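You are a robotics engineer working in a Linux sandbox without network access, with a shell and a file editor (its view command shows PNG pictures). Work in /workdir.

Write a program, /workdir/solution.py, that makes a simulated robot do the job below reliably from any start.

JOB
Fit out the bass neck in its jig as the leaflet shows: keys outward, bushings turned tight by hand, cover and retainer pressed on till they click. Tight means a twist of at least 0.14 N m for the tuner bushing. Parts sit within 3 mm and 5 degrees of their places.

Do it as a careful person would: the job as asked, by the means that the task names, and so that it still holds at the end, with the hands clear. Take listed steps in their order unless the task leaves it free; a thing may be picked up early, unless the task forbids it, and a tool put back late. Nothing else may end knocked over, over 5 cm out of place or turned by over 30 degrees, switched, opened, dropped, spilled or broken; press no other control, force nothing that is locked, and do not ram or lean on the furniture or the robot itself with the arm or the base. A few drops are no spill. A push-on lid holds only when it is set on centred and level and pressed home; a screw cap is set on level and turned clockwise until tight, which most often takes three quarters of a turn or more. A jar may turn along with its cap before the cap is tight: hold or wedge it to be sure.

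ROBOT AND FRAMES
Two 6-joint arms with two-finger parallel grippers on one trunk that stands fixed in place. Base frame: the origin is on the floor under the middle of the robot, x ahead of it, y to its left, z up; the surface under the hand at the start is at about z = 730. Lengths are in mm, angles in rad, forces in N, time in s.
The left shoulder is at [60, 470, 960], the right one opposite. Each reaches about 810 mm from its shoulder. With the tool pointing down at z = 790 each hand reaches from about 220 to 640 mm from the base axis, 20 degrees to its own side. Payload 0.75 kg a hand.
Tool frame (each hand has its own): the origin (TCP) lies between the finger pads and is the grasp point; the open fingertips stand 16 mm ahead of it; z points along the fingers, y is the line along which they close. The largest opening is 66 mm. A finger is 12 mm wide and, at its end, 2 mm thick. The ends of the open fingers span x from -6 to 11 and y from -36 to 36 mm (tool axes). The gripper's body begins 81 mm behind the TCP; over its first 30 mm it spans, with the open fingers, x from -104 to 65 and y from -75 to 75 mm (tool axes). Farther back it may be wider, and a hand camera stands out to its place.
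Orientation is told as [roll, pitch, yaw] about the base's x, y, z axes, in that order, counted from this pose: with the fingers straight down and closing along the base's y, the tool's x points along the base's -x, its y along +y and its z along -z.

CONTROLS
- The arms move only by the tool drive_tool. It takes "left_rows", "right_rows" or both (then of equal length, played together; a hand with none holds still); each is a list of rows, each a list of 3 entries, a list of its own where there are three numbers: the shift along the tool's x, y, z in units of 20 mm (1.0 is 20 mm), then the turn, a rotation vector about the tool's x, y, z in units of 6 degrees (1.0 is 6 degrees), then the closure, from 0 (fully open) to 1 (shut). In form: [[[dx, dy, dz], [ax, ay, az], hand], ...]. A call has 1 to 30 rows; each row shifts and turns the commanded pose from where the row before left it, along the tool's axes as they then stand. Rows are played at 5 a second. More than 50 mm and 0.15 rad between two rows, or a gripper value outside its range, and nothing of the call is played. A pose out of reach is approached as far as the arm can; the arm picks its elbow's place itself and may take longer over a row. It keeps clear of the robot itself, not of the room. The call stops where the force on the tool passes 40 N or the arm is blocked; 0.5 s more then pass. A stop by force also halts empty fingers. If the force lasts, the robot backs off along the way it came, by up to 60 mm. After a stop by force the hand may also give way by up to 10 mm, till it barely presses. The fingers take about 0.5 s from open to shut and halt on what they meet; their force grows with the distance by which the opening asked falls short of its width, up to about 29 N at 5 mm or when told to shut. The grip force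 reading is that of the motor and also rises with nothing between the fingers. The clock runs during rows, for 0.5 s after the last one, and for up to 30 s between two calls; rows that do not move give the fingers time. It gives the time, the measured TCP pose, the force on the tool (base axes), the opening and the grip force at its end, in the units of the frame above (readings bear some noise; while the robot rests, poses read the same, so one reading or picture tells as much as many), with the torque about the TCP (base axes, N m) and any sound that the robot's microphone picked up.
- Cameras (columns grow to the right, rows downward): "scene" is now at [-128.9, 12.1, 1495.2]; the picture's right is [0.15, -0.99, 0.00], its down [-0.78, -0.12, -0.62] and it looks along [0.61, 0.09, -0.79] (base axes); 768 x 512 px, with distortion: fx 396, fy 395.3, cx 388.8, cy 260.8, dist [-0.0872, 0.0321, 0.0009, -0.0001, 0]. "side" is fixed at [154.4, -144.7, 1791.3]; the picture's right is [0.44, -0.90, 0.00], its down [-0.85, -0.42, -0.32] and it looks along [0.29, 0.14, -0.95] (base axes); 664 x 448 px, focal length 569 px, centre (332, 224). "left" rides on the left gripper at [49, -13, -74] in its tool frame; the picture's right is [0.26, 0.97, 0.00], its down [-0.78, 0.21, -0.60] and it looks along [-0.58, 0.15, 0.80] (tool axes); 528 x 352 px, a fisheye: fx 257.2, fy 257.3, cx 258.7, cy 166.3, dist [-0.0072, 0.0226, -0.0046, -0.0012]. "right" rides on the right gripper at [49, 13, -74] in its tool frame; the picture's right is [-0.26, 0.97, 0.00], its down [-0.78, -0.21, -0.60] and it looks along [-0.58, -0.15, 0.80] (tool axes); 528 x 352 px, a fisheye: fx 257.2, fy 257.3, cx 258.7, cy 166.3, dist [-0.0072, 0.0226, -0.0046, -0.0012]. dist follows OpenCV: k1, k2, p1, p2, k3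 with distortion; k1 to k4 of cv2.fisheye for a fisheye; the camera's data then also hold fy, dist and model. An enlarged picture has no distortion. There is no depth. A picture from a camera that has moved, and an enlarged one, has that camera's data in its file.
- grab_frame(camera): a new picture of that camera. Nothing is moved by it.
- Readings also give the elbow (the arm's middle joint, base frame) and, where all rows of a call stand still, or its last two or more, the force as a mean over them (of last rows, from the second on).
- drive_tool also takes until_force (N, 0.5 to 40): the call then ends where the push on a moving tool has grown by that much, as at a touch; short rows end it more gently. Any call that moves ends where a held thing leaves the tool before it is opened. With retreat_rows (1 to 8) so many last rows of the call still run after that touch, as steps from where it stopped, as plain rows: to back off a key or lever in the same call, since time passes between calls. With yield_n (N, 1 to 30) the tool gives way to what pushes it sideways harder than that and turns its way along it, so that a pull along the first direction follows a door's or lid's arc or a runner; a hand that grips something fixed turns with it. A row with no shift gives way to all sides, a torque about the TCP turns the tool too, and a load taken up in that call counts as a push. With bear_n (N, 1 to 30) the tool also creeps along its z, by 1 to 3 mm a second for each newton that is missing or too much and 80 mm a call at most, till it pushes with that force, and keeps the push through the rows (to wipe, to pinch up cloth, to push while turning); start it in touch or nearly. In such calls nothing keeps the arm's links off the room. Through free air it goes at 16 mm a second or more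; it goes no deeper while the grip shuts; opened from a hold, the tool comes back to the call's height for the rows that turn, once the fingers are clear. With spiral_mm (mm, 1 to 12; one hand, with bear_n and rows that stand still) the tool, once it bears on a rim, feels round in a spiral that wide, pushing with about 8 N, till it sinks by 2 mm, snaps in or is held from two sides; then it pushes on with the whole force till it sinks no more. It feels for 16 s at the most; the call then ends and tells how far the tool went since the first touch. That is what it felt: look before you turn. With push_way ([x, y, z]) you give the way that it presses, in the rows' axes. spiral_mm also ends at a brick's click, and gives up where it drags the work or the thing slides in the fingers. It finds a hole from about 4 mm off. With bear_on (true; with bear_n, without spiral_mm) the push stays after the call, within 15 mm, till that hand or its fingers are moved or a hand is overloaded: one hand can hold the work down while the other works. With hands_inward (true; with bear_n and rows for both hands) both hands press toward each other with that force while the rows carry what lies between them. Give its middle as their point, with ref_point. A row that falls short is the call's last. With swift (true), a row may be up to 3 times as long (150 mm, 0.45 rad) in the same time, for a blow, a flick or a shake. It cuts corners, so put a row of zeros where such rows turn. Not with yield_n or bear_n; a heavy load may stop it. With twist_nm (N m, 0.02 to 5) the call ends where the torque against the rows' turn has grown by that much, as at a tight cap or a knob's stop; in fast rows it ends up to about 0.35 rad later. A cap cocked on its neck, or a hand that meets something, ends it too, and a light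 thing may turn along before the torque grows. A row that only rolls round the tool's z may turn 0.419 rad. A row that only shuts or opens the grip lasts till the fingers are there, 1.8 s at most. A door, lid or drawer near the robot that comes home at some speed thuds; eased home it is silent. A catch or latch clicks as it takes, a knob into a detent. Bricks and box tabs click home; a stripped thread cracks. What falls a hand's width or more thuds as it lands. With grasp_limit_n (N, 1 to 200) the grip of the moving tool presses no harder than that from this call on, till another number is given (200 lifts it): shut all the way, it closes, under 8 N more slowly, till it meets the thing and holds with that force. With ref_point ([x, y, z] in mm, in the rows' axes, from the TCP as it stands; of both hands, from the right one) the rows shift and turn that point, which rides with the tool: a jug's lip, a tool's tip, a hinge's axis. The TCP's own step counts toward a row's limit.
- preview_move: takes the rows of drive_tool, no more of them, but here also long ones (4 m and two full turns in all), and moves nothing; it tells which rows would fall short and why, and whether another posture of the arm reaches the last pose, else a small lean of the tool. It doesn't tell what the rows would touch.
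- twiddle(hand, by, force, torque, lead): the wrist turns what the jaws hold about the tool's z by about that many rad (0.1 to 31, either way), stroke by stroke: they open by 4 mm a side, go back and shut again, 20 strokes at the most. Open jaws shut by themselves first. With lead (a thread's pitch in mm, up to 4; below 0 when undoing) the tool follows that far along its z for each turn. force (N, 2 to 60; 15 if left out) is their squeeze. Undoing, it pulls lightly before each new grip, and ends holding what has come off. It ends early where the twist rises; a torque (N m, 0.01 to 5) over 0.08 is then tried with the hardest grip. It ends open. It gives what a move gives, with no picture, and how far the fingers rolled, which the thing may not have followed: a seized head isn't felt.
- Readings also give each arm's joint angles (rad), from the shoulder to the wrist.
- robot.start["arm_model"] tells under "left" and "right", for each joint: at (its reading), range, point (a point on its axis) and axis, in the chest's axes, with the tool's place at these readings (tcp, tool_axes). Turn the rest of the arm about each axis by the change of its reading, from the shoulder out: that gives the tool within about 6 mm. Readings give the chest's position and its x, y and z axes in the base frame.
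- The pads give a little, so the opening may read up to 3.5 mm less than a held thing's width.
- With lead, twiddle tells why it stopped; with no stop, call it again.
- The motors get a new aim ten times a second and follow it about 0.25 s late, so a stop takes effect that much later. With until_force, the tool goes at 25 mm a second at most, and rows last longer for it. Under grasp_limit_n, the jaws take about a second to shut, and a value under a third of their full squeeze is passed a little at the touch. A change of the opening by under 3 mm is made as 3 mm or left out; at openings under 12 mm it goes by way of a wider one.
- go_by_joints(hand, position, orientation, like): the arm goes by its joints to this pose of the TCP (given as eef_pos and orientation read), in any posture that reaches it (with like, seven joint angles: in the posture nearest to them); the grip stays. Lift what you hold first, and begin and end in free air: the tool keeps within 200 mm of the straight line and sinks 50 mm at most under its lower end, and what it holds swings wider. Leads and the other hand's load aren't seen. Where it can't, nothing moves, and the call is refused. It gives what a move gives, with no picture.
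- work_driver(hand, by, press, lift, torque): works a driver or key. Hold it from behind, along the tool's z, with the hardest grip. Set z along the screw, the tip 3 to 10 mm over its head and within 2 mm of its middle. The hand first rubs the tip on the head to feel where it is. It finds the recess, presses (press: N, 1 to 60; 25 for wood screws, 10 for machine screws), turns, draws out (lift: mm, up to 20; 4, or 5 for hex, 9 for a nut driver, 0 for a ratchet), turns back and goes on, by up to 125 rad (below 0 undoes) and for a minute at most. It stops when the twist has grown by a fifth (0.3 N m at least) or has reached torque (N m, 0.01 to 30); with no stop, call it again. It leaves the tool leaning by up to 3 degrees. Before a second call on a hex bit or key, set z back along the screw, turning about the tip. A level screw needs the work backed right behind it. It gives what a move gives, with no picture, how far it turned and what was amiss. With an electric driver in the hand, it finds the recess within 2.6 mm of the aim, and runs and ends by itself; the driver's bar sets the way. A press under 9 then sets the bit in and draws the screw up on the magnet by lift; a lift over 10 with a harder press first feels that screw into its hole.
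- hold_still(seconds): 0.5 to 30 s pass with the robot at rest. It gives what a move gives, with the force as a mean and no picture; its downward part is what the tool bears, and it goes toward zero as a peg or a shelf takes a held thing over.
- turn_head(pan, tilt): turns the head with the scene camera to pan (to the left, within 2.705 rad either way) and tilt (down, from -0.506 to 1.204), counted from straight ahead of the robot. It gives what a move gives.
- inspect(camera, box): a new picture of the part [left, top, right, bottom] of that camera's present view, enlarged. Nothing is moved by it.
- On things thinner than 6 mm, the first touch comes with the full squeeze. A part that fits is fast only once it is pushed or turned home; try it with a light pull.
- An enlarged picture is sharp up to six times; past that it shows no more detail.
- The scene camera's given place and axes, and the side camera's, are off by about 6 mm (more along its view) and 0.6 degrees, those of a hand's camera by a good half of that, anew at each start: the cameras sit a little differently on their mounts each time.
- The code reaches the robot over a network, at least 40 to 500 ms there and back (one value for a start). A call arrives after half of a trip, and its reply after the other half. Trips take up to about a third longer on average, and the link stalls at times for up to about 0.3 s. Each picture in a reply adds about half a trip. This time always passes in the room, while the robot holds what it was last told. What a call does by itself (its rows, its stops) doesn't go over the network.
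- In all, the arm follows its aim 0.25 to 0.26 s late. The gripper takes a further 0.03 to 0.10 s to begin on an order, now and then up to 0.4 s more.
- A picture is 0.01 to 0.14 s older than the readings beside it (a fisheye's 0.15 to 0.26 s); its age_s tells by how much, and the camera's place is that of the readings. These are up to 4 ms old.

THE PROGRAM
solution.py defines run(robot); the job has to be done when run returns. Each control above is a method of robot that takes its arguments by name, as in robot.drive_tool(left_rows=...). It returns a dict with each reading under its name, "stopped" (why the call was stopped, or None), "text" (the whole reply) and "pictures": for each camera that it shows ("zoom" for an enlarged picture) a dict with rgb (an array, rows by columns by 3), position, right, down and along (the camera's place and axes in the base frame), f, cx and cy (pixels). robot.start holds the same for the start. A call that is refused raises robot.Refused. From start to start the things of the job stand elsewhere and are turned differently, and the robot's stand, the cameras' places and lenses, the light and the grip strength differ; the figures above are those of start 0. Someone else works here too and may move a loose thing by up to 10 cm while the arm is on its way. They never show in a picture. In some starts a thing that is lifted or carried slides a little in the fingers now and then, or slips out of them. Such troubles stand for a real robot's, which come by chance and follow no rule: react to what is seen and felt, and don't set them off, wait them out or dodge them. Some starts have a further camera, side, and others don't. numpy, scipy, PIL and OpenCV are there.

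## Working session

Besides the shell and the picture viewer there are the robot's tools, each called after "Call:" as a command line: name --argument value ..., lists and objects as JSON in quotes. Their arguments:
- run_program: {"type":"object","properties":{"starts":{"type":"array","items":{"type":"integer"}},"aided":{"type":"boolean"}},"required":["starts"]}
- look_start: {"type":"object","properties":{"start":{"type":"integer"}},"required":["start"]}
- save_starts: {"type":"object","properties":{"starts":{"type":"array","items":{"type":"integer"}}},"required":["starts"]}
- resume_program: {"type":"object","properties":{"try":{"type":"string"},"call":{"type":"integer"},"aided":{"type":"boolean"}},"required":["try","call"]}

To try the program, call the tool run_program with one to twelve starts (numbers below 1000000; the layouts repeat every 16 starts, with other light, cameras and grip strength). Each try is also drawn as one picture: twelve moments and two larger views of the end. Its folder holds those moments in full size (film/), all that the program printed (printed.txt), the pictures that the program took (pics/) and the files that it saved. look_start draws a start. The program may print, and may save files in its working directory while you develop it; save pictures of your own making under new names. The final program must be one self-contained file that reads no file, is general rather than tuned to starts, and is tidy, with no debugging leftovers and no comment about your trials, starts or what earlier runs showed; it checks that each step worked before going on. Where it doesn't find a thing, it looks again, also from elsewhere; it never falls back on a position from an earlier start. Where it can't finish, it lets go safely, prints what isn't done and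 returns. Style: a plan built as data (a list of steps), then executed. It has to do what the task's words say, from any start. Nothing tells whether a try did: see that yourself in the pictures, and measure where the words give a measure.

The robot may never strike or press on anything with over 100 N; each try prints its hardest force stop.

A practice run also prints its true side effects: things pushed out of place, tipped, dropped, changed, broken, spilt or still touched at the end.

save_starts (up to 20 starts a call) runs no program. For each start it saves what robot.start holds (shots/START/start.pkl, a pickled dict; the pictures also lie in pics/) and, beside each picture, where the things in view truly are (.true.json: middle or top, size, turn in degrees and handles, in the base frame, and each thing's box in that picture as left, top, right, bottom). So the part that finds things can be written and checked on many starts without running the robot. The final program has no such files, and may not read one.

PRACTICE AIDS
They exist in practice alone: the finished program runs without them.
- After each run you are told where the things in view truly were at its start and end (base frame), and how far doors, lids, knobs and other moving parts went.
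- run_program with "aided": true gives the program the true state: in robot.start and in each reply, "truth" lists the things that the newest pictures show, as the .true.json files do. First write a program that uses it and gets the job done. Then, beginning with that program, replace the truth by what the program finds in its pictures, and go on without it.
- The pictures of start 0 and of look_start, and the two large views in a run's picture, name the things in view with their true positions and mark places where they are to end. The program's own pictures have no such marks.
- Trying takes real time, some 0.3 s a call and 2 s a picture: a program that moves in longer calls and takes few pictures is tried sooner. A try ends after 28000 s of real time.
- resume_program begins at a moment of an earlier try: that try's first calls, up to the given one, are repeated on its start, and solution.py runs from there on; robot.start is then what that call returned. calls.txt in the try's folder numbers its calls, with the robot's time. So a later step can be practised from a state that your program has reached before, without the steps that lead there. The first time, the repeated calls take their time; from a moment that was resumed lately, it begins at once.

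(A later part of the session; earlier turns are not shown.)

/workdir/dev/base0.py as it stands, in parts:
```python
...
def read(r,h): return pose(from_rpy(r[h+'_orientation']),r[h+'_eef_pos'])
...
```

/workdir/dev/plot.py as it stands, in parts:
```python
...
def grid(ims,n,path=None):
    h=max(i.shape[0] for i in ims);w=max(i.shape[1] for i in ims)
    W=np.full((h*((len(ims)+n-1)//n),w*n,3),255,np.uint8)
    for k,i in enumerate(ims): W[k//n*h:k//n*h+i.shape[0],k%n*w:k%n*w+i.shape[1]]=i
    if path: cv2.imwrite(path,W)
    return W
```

View /tmp/a.png

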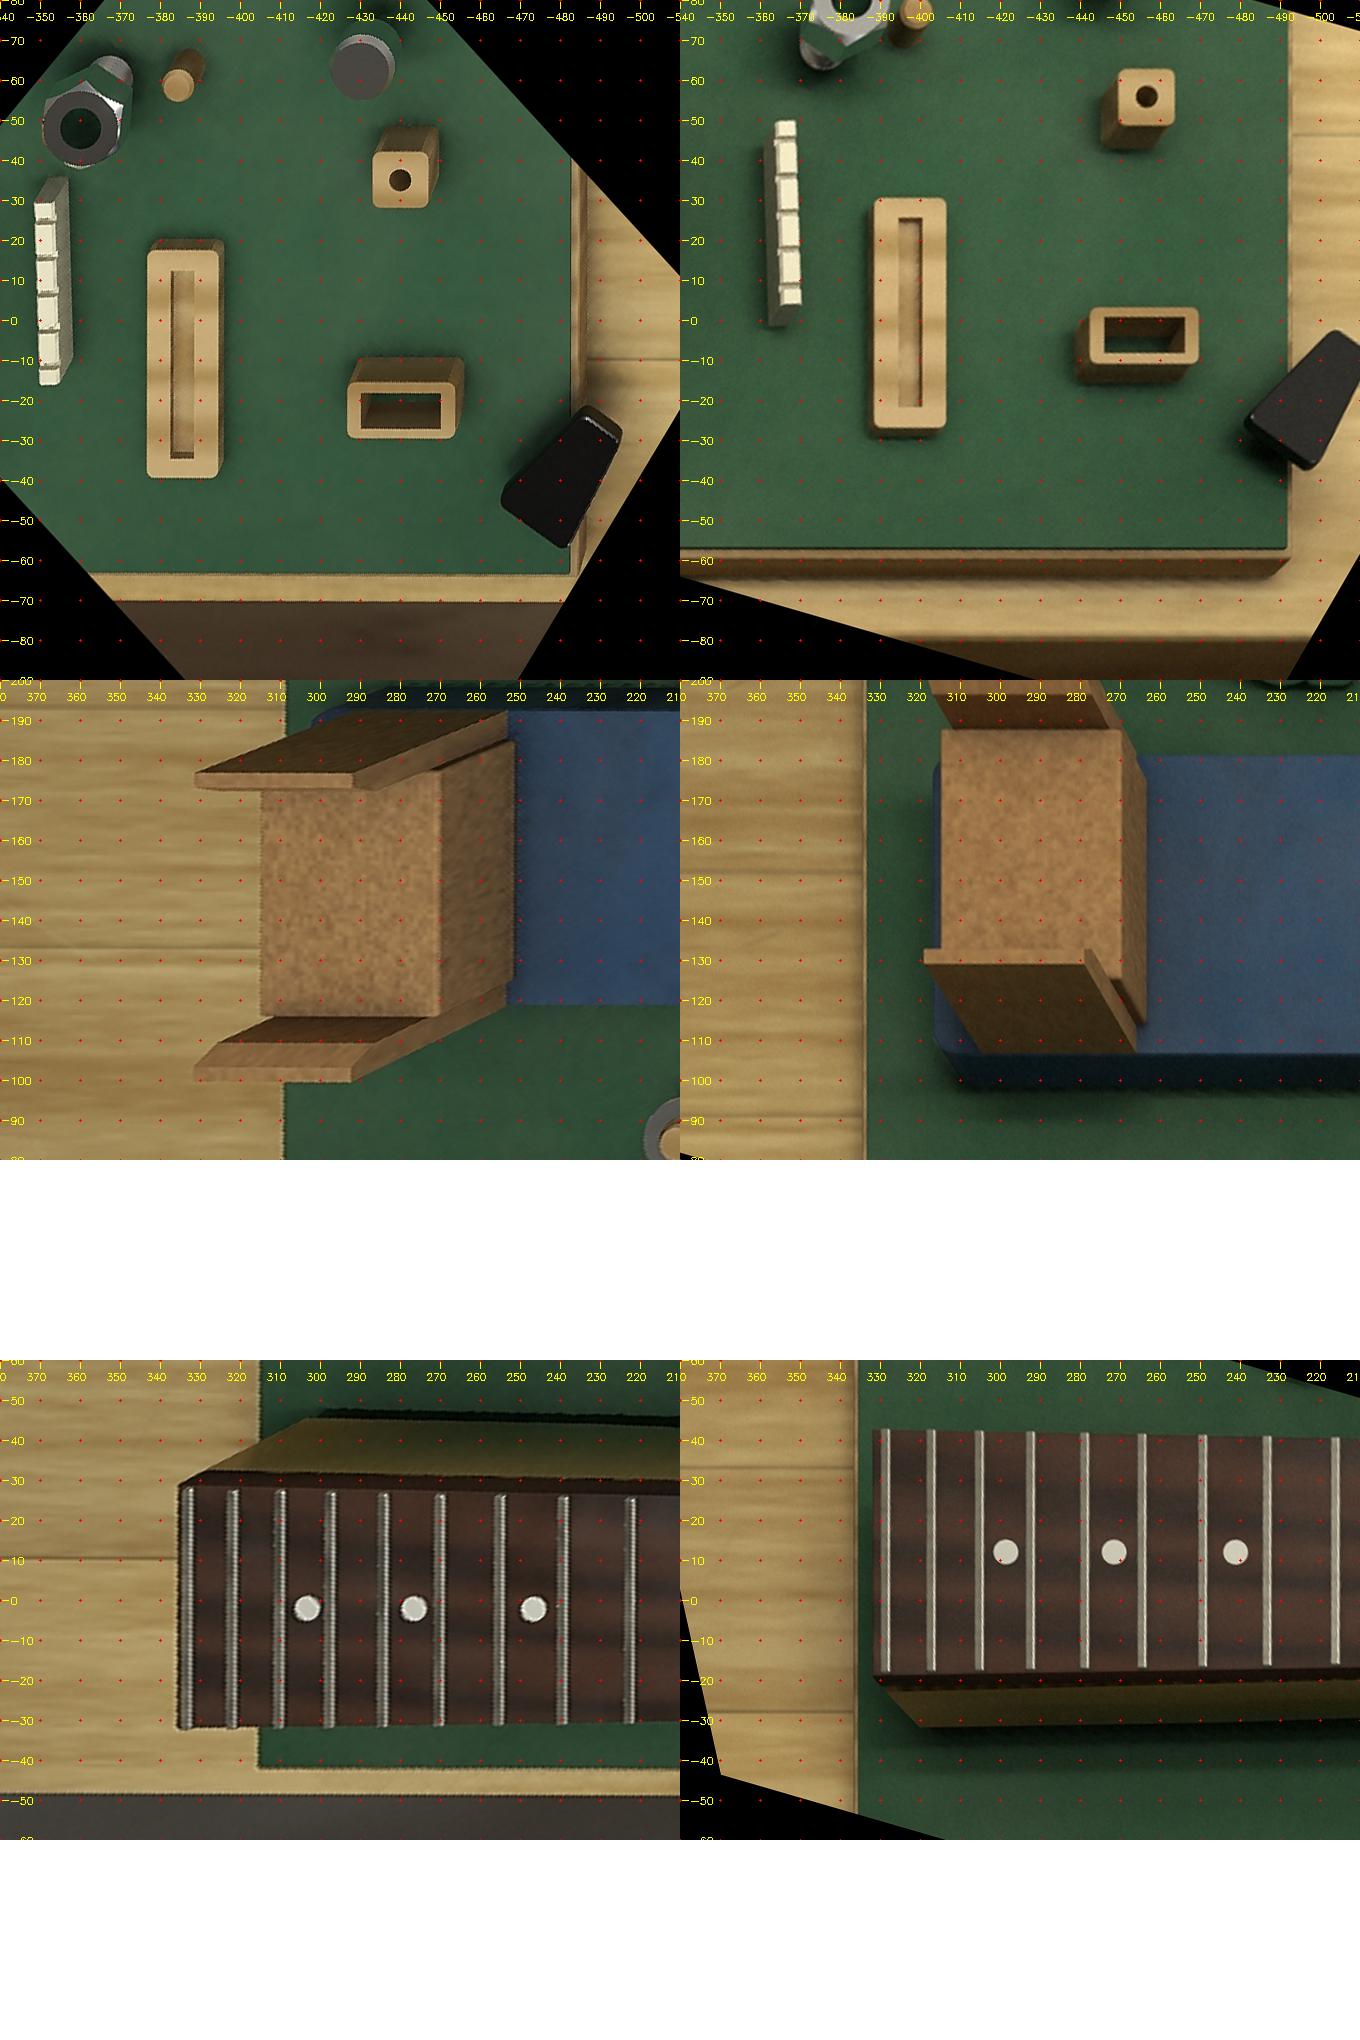

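```bash
cd /workdir && ls && cat dev/base0.py && cat dev/ortho.py dev/plot.py && cat solution.py && ls runs runs/010_start5 | head -60
```

```text
dev
pics
runs
shots
solution.py
src
start0
import os, pickle, time
import cv2
import numpy as np
from scipy.spatial.transform import Rotation

def rot(v): return Rotation.from_rotvec(v).as_matrix()
def rotvec(R): return Rotation.from_matrix(R).as_rotvec()
def rx(a): c,s=np.cos(a),np.sin(a); return np.array([[1,0,0],[0,c,-s],[0,s,c]])
def ry(a): c,s=np.cos(a),np.sin(a); return np.array([[c,0,s],[0,1,0],[-s,0,c]])
def rz(a): c,s=np.cos(a),np.sin(a); return np.array([[c,-s,0],[s,c,0],[0,0,1]])
def pose(R=None,p=(0,0,0)):
    T=np.eye(4)
    if R is not None: T[:3,:3]=R
    T[:3,3]=p
    return T
def inv(T): return pose(T[:3,:3].T,-T[:3,:3].T@T[:3,3])
DOWN=np.diag([-1.,1,-1])
def from_rpy(o): return rz(o[2])@ry(o[1])@rx(o[0])@DOWN
SIDE={'left':-1,'right':1}
UP=np.array([59.55,0,300.]); FORE=300.; HAND=199.7
def fk(h,q):
    s=SIDE[h]
    R=rz(s*q[0])@ry(q[1]); p=np.array([60,-470.*s,960])+R@UP
    R=R@ry(q[2]); p=p+R[:,2]*FORE
    R=R@rz(s*q[3])@ry(q[4])@rz(s*q[5])
    return pose(R,p+R[:,2]*HAND)
def ik(h,T):
    s=SIDE[h]
    w=T[:3,3]-T[:3,2]*HAND-np.array([60,-470.*s,960])
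    a=np.arctan2(w[1],w[0]); r=np.hypot(w[0],w[1]); L=np.linalg.norm(UP); b=np.arctan2(UP[0],UP[2])
    c=(r*r+w[2]**2-L*L-FORE**2)/(2*L*FORE)
    if abs(c)>1: return None
    e=np.arccos(c)
    q2=np.arctan2(r,w[2])-np.arctan2(FORE*np.sin(e),L+FORE*np.cos(e))-b
    q4=e+b
    M=(rz(a)@ry(q2+q4)).T@T[:3,:3]
    return np.array([s*a,q2,q4,s*np.arctan2(M[1,2],M[0,2]),np.arccos(np.clip(M[2,2],-1,1)),s*np.arctan2(M[2,1],-M[2,0])])
def read(r,h): return pose(from_rpy(r[h+'_orientation']),r[h+'_eef_pos'])
def tool(p,yaw=0,tilt=0): return pose(rz(yaw)@ry(-tilt)@DOWN,p)
def rows_between(A,B,g,mm=40,rad=0.13):
    v=rotvec(A[:3,:3].T@B[:3,:3]); d=B[:3,3]-A[:3,3]
    n=max(1,int(np.ceil(max(np.linalg.norm(d)/mm,np.linalg.norm(v)/rad))))
    return [[list((A[:3,:3]@rot(v*i/n)).T@d/n/20),list(v/n/np.radians(6)),g] for i in range(n)]
class Arm:
    def __init__(s,robot,h):
        s.robot=robot; s.h=h; s.r=robot.start; s.cmd=read(s.r,h); s.g=0.
    def go(s,T,g=None,mm=40,rad=0.13,wait=1,**kw):
        if g is not None: s.g=g
        rows=rows_between(s.cmd,T,s.g,mm,rad)+[[[0,0,0],[0,0,0],s.g]]*wait
        for i in range(0,len(rows),30):
            s.r=s.robot.drive_tool(**{s.h+'_rows':rows[i:i+30]},**kw)
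        s.cmd=T.copy()
        return s.r
    @property
    def T(s): return read(s.r,s.h)
np.set_printoptions(precision=2,suppress=True,linewidth=200)
class Cam:
    def __init__(s,p,T=None):
        s.T=pose(np.array([p['right'],p['down'],p['along']]).T,p['position']) if T is None else T
        U,_,V=np.linalg.svd(s.T[:3,:3]); s.T[:3,:3]=U@V
        s.f=np.array([p['f'],p.get('fy',p['f'])]); s.c=np.array([p['cx'],p['cy']]); s.model=p.get('model'); s.k=np.array(p.get('dist',[0]*5)); s.rgb=p.get('rgb')
    def pix(s,C):
        if s.model=='fisheye':
            r=np.hypot(C[...,0],C[...,1])+1e-9; t=np.arctan2(r,C[...,2]); t2=t*t; k=s.k
            return C[...,:2]*(t*(1+t2*(k[0]+t2*(k[1]+t2*(k[2]+t2*k[3]))))/r)[...,None]*s.f+s.c
        u=C[...,:2]/C[...,2:]
        if s.model=='radial':
            k=s.k; x,y=u[...,0],u[...,1]; r2=x*x+y*y; g=1+r2*(k[0]+r2*(k[1]+r2*k[4]))
            u=np.stack([x*g+2*k[2]*x*y+k[3]*(r2+2*x*x),y*g+k[2]*(r2+2*y*y)+2*k[3]*x*y],-1)
        return u*s.f+s.c
    def project(s,P): return s.pix((np.asarray(P,float)-s.T[:3,3])@s.T[:3,:3])
    def ray(s,uv):
        u=(np.asarray(uv,float)-s.c)/s.f
        if s.model=='fisheye':
            d=np.linalg.norm(u,axis=-1,keepdims=True)+1e-12; t=d.copy(); k=s.k
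            for _ in range(8): t2=t*t; t=d/(1+t2*(k[0]+t2*(k[1]+t2*(k[2]+t2*k[3]))))
            C=np.concatenate([u/d*np.sin(t),np.cos(t)],-1)
        else:
            C=np.concatenate([u,np.ones_like(u[...,:1])],-1)
            if s.model=='radial':
                for _ in range(10): C[...,:2]-=(s.pix(C)-uv)/s.f
        C=C/np.linalg.norm(C,axis=-1,keepdims=True)
        return C@s.T[:3,:3].T
    def onz(s,uv,z):
        d=s.ray(uv); return s.T[:3,3]+d*((z-s.T[2,3])/d[...,2])[...,None]
    def ortho(s,x0,x1,y0,y1,z,k):
        X,Y=np.meshgrid(np.arange(x1,x0,-1/k),np.arange(y1,y0,-1/k),indexing='ij')
        uv=s.project(np.stack([X,Y,X*0+z],-1)).astype(np.float32)
        return cv2.remap(s.rgb,uv[...,0],uv[...,1],cv2.INTER_CUBIC)
def loadpic(f):
    import json
    p=json.load(open(f[:-4]+'.json')); p['rgb']=cv2.imread(f)[...,::-1].copy(); return p
exec(open('/workdir/dev/base0.py').read()); exec(open('/workdir/dev/plot.py').read())
log=pickle.load(open('/workdir/runs/010_start5/log.pkl','rb'))
n=np.array([344,45,740.])
def view(i,x0,x1,y0,y1,z,k):
    c=Cam(log[i]['pic']); c.T[:3,3]-=n
    a=c.ortho(x0,x1,y0,y1,z,k)[...,::-1].copy()
    for x in range(x0,x1+1,10): 
        r=int((x1-x)*k); cv2.line(a,(0,r),(8,r),(0,255,255)); cv2.putText(a,str(x),(10,r+4),0,.35,(0,255,255))
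    for y in range(y0,y1+1,10):
        r=int((y1-y)*k); cv2.line(a,(r,0),(r,8),(0,255,255)); cv2.putText(a,str(y),(r-14,20),0,.33,(0,255,255))
    for x in range(x0,x1+1,10):
        for y in range(y0,y1+1,10): cv2.circle(a,(int((y1-y)*k),int((x1-x)*k)),1,(0,0,255),-1)
    return a
if __name__=='__main__':
    grid([view(3,90,200,-340,-180,14,5),view(5,-50,60,-340,-180,15,5),view(7,-50,60,-230,-70,26,5),view(19,200,310,70,230,15,5)],2,'/tmp/a.png')
import numpy as np, cv2
COL=[(0,0,255),(0,160,0),(255,0,0),(0,160,220),(200,0,200),(160,160,0),(0,0,0)]
def panel(series,title='',w=420,h=280,pts=True,lines=True):
    im=np.full((h,w,3),255,np.uint8)
    X=np.concatenate([np.asarray(s[0],float) for s in series]);Y=np.concatenate([np.asarray(s[1],float) for s in series])
    x0,x1,y0,y1=np.nanmin(X),np.nanmax(X),np.nanmin(Y),np.nanmax(Y)
    if x1==x0:x1+=1
    if y1==y0:y1+=1
    f=lambda x,y:(int(45+(x-x0)/(x1-x0)*(w-55)),int(h-20-(y-y0)/(y1-y0)*(h-40)))
    def ticks(a,b):
        s=10**np.floor(np.log10((b-a)/4)); s*=[k for k in(1,2,5,10) if (b-a)/(s*k)<9][0]
        return np.arange(np.ceil(a/s)*s,b+1e-9,s)
    for t in ticks(x0,x1): cv2.line(im,f(t,y0),f(t,y1),(225,)*3); cv2.putText(im,f'{t:.4g}',(f(t,y0)[0]-10,h-5),0,.35,(0,0,0))
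    for t in ticks(y0,y1): cv2.line(im,f(x0,t),f(x1,t),(225,)*3); cv2.putText(im,f'{round(t,6):.4g}',(2,f(x0,t)[1]+3),0,.35,(0,0,0))
    for k,s in enumerate(series):
        P=np.array([f(x,y) for x,y in zip(s[0],s[1]) if np.isfinite(x+y)])
        if lines: cv2.polylines(im,[P],False,COL[k%7],1,cv2.LINE_AA)
        if pts:
            for p in P: cv2.circle(im,tuple(map(int,p)),2,COL[k%7],-1)
    cv2.putText(im,title,(50,13),0,.45,(0,0,0))
    return im
def grid(ims,n,path=None):
    h=max(i.shape[0] for i in ims);w=max(i.shape[1] for i in ims)
    W=np.full((h*((len(ims)+n-1)//n),w*n,3),255,np.uint8)
    for k,i in enumerate(ims): W[k//n*h:k//n*h+i.shape[0],k%n*w:k%n*w+i.shape[1]]=i
    if path: cv2.imwrite(path,W)
    return W
exec(open('/workdir/dev/base0.py').read())
def run(robot):
    log=[]
    n=[t for t in robot.start['truth'] if t['name']=='bass neck'][0]['centre']; n=np.array([n[0],n[1],740.])
    R=Arm(robot,'right'); L=Arm(robot,'left')
    def shot(tag,cam,box=None):
        t0=time.time()
        r=robot.grab_frame(camera=cam) if box is None else robot.inspect(camera=cam,box=[int(round(b)) for b in box])
        p=list(r['pictures'].values())[0]
        log.append(dict(tag=tag,cam=cam,pic=p,r={k:v for k,v in r.items() if k!='pictures'})); print(len(log)-1,tag,cam,box,round(time.time()-t0,1),list(r)[:3])
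        return Cam(p)
    def zoom(tag,cam,C,P,half):
        u=C.project(P); return shot(tag,cam,[u[0]-half*1.5,u[1]-half,u[0]+half*1.5,u[1]+half])
    L.go(tool([300,560,950])); R.go(tool([300,-600,950]))
    S=shot('scene','scene'); D=shot('side','side')
    for tag,P in (('plate',(142,-255,15)),('head',(0,-260,15)),('nutslot',(0,-150,25)),('mid',(60,0,10)),('cradle',(142,300,30)),('heel',(0,290,25)),('holders',(0,-420,5)),('pegs',(150,-420,5)),('tuners',(246,140,20))):
        zoom(tag,'scene',S,n+P,26); zoom(tag,'side',D,n+P,37)
    for tag,P,yaw,tilt in (('plate',(142,-255,90),0,0.15),('plate',(120,-275,80),1.2,0.1),('plate',(130,-235,80),-1.2,0.1),('head',(0,-260,90),0,0),('head',(0,-200,80),1.4,0),('head',(0,-170,70),0,0),('holders',(0,-420,60),0,0),('holders',(10,-480,50),0.3,0),('holders',(20,-370,50),1,0),('pegs',(70,-440,55),0,0)):
        R.go(tool(n+P,yaw,tilt),wait=5); shot(tag,'right'); shot(tag,'right',[259-130,166-130,259+130,166+43])
    R.go(tool([300,-600,950]))
    for tag,P,yaw,tilt in (('tuner',(235,240,75),-0.4,0.3),('tuner',(235,240,75),0.5,0.3),('washer',(72,230,45),0,0),('cradle',(142,290,80),0,0),('heel',(0,290,70),0,0)):
        L.go(tool(n+P+(0,0,50),yaw,tilt));L.go(tool(n+P,yaw,tilt),wait=5); shot(tag,'left'); shot(tag,'left',[259-130,166-130,259+130,166+43])
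    L.go(tool([300,560,950]))
    for g in (0,0.5,1):
        R.go(tool([330,-100,900]),g=g,wait=5); shot('finger','right'); shot('finger','right',[259-130,166-87,259+130,166+87]); zoom('finger','scene',S,R.T[:3,3]+(0,0,50),50)
    for g in (0,1):
        R.go(tool([330,-100,900],np.pi/2,0),g=g,wait=5); zoom('finger','scene',S,R.T[:3,3]+(0,0,50),50)
    pickle.dump(log,open('log.pkl','wb'))
runs:
002_start1
003_start0
004_start0
004_start1
004_start2
004_start3
004_start4
004_start5
004_start6
004_start7
005_start10
005_start11
005_start12
005_start13
005_start14
005_start15
005_start8
005_start9
006_start0
007_start0
008_start0
009_start0
010_start5

runs/010_start5:
calls.txt
film
film.png
log.pkl
pics
printed.txt
solution.py
```

Call:
look_start --start 5

```text
t: 0.0
left_eef_pos: [339.3, 102.0, 1046.0]
left_orientation: [0.01, 0.007, -0.002]
left_ft_force: [0.3, -0.7, -0.5]
left_moment: [-0.01, 0.0, 0.01]
left_gripper_width: 66.0
left_finger_force: 0.0
left_joint angles: [0.922, 0.379, 0.0, 1.096, 0.0, 1.681, 0.918]
left_elbow: [160.0, 338.1, 1217.2]
right_eef_pos: [261.6, -126.0, 1073.1]
right_orientation: [-0.011, 0.004, 0.0]
right_ft_force: [0.1, 0.3, 0.0]
right_moment: [-0.02, 0.0, -0.02]
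right_gripper_width: 66.0
right_finger_force: 0.1
right_joint angles: [1.042, 0.145, 0.0, 1.346, -0.002, 1.663, 1.04]
right_elbow: [112.0, -381.9, 1248.0]
chest position: [-0.0, -0.1, 960.0]
chest axes: [[1.0, 0.0, 0.0], [0.0, 1.0, 0.0], [0.0, 0.0, 1.0]]
head pan, tilt: [-0.283, 0.761]
pictures: runs/011_start5/pics/000_scene.png, runs/011_start5/pics/000_right.png, runs/011_start5/pics/000_left.png, runs/011_start5/pics/000_side.png
```

View /workdir/runs/011_start5/pics/000_scene.png

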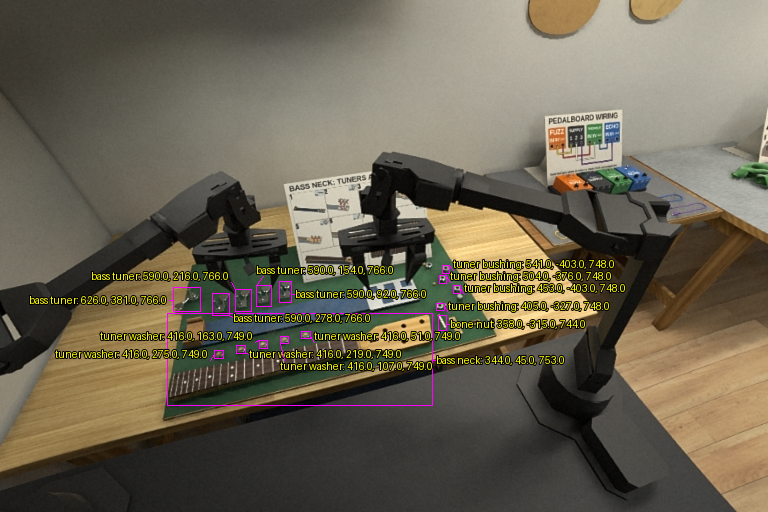

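```bash
cd /workdir && cat > /tmp/v.py <<'E'
exec(open('/workdir/dev/base0.py').read()); exec(open('/workdir/dev/plot.py').read())
import sys
log=pickle.load(open('/workdir/runs/010_start5/log.pkl','rb'))
ids=[int(a) for a in sys.argv[2:]]
ims=[]
for i in ids:
    a=log[i]['pic']['rgb'][...,::-1].copy(); cv2.putText(a,f"{i} {log[i]['tag']}",(5,15),0,.5,(0,255,255)); ims.append(a)
grid(ims,int(sys.argv[1]),'/tmp/a.png')
E
python /tmp/v.py 3 20 22 24 21 23 25; cat shots/5/pics/000_scene.true.json | head -60; ls shots/5 shots/5/pics
```

```text
{"time_s": 0.0, "things": [{"name": "bass neck", "centre": [344.0, 45.0, 753.0], "size": [659.0, 84.0, 26.0], "yaw": -90.0, "tilt": 0, "foot_top_z": [740.0, 766.0], "box": [167, 313, 432, 405]}, {"name": "bass tuner", "centre": [626.0, 381.0, 766.0], "size": [39.0, 69.0, 52.0], "yaw": 45.0, "tilt": 0, "foot_top_z": [740.0, 791.0], "box": [173, 287, 200, 311]}, {"name": "tuner washer", "centre": [416.0, 275.0, 749.0], "size": [21.0, 21.0, 2.0], "yaw": -90.0, "tilt": 0, "foot_top_z": [748.0, 750.0], "box": [214, 350, 223, 358]}, {"name": "bass tuner", "centre": [590.0, 278.0, 766.0], "size": [39.0, 69.0, 52.0], "yaw": -90.0, "tilt": 0, "foot_top_z": [740.0, 791.0], "box": [212, 293, 229, 315]}, {"name": "tuner washer", "centre": [416.0, 219.0, 749.0], "size": [21.0, 21.0, 2.0], "yaw": -90.0, "tilt": 0, "foot_top_z": [748.0, 750.0], "box": [236, 345, 245, 353]}, {"name": "bass tuner", "centre": [590.0, 216.0, 766.0], "size": [39.0, 69.0, 52.0], "yaw": -90.0, "tilt": 0, "foot_top_z": [740.0, 791.0], "box": [235, 289, 251, 311]}, {"name": "tuner washer", "centre": [416.0, 163.0, 749.0], "size": [21.0, 21.0, 2.0], "yaw": -90.0, "tilt": 0, "foot_top_z": [748.0, 750.0], "box": [259, 340, 267, 348]}, {"name": "bass tuner", "centre": [590.0,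 154.0, 766.0], "size": [39.0, 69.0, 52.0], "yaw": -90.0, "tilt": 0, "foot_top_z": [740.0, 791.0], "box": [256, 285, 271, 306]}, {"name": "tuner washer", "centre": [416.0, 107.0, 749.0], "size": [21.0, 21.0, 2.0], "yaw": -90.0, "tilt": 0, "foot_top_z": [748.0, 750.0], "box": [280, 336, 288, 343]}, {"name": "bass tuner", "centre": [590.0, 92.0, 766.0], "size": [39.0, 69.0, 52.0], "yaw": -90.0, "tilt": 0, "foot_top_z": [740.0, 791.0], "box": [279, 281, 291, 302]}, {"name": "tuner washer", "centre": [416.0, 51.0, 749.0], "size": [21.0, 21.0, 2.0], "yaw": -90.0, "tilt": 0, "foot_top_z": [748.0, 750.0], "box": [301, 331, 310, 338]}, {"name": "bone nut", "centre": [358.0, -315.0, 744.0], "size": [5.0, 45.0, 9.0], "yaw": 92.0, "tilt": 0, "foot_top_z": [740.0, 749.0], "box": [438, 315, 446, 330]}, {"name": "tuner bushing", "centre": [405.0, -327.0, 748.0], "size": [22.0, 19.0, 17.0], "yaw": -4.0, "tilt": 0, "foot_top_z": [740.0, 757.0], "box": [436, 303, 444, 310]}, {"name": "tuner bushing", "centre": [453.0, -403.0, 748.0], "size": [22.0, 19.0, 17.0], "yaw": -90.0, "tilt": 0, "foot_top_z": [740.0, 757.0], "box": [453, 285, 460, 293]}, {"name": "tuner bushing", "centre": [504.0, -376.0, 748.0], "size": [22.0, 19.0, 17.0], "yaw": 120.0, "tilt": 0, "foot_top_z": [740.0, 757.0], "box": [439, 275, 446, 283]}, {"name": "tuner bushing", "centre": [541.0, -403.0, 748.0], "size": [22.0, 19.0, 17.0], "yaw": -90.0, "tilt": 0, "foot_top_z": [740.0, 757.0], "box": [442, 265, 449, 273]}]}shots/5:
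pics
start.pkl

shots/5/pics:
000_left.json
000_left.png
000_left.true.json
000_right.json
000_right.png
000_right.true.json
000_scene.json
000_scene.png
000_scene.true.json
000_side.json
000_side.png
000_side.true.json
```

View /tmp/a.png

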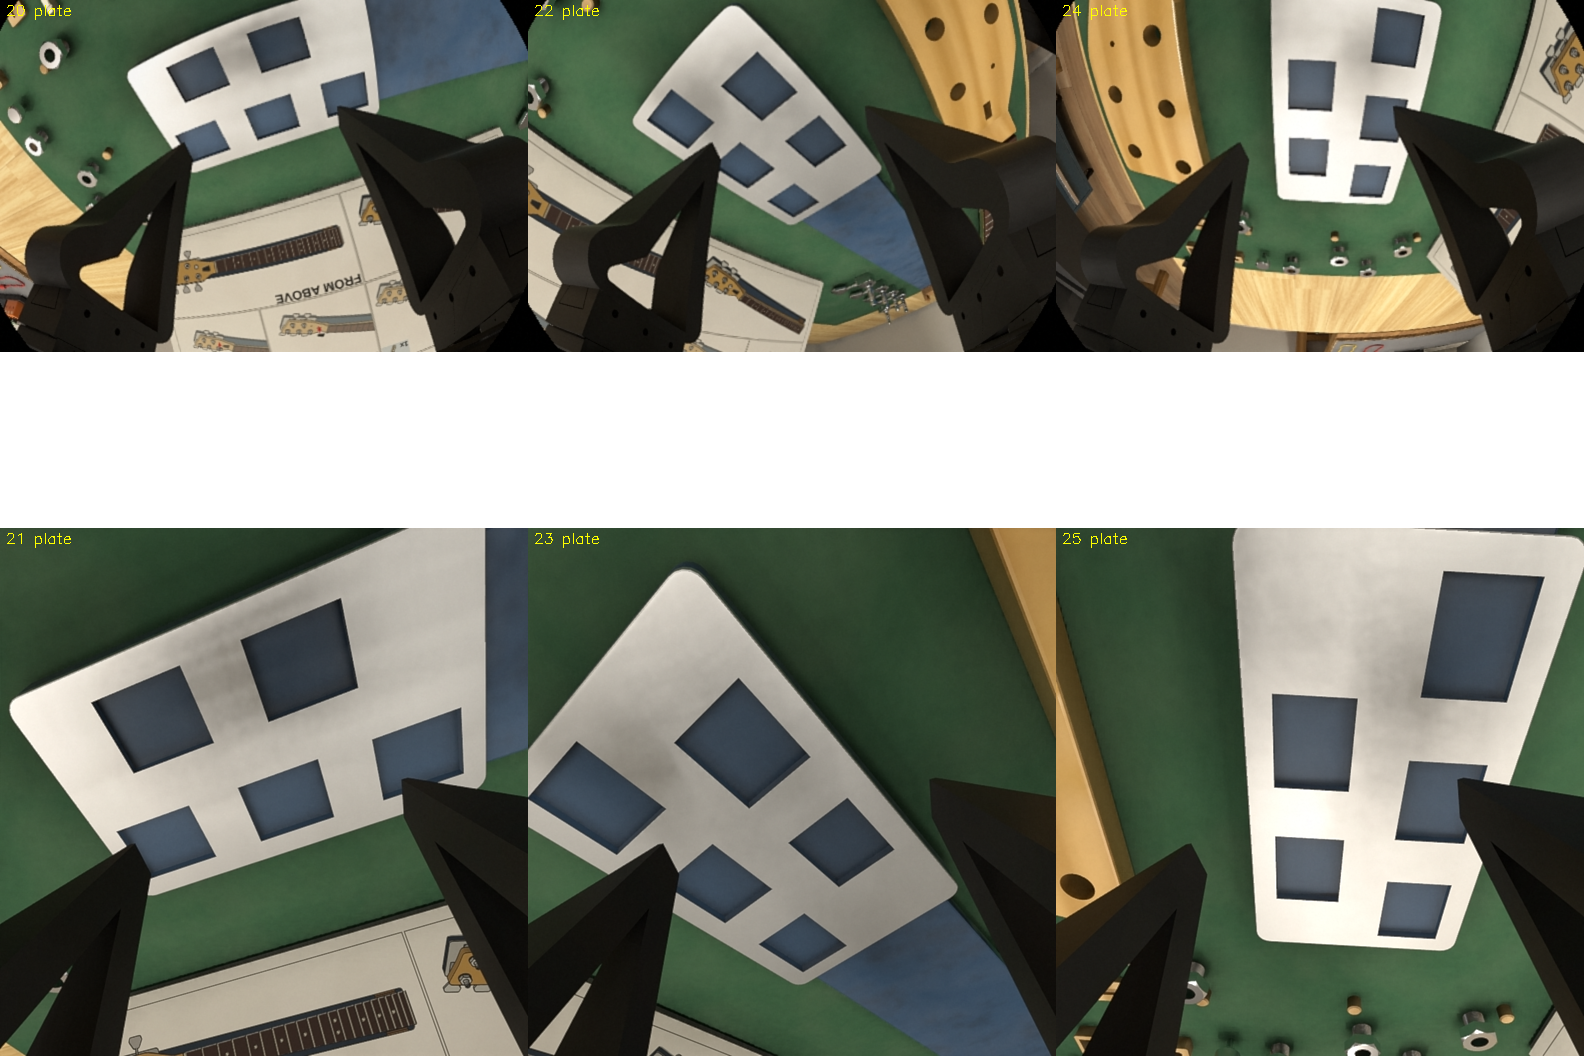

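```bash
cd /workdir && python /tmp/v.py 3 27 29 31 33 35 37 && cp /tmp/a.png /tmp/a1.png && python /tmp/v.py 3 39 41 43 45 47 49 && cp /tmp/a.png /tmp/a2.png
```

```text
(no output)
```

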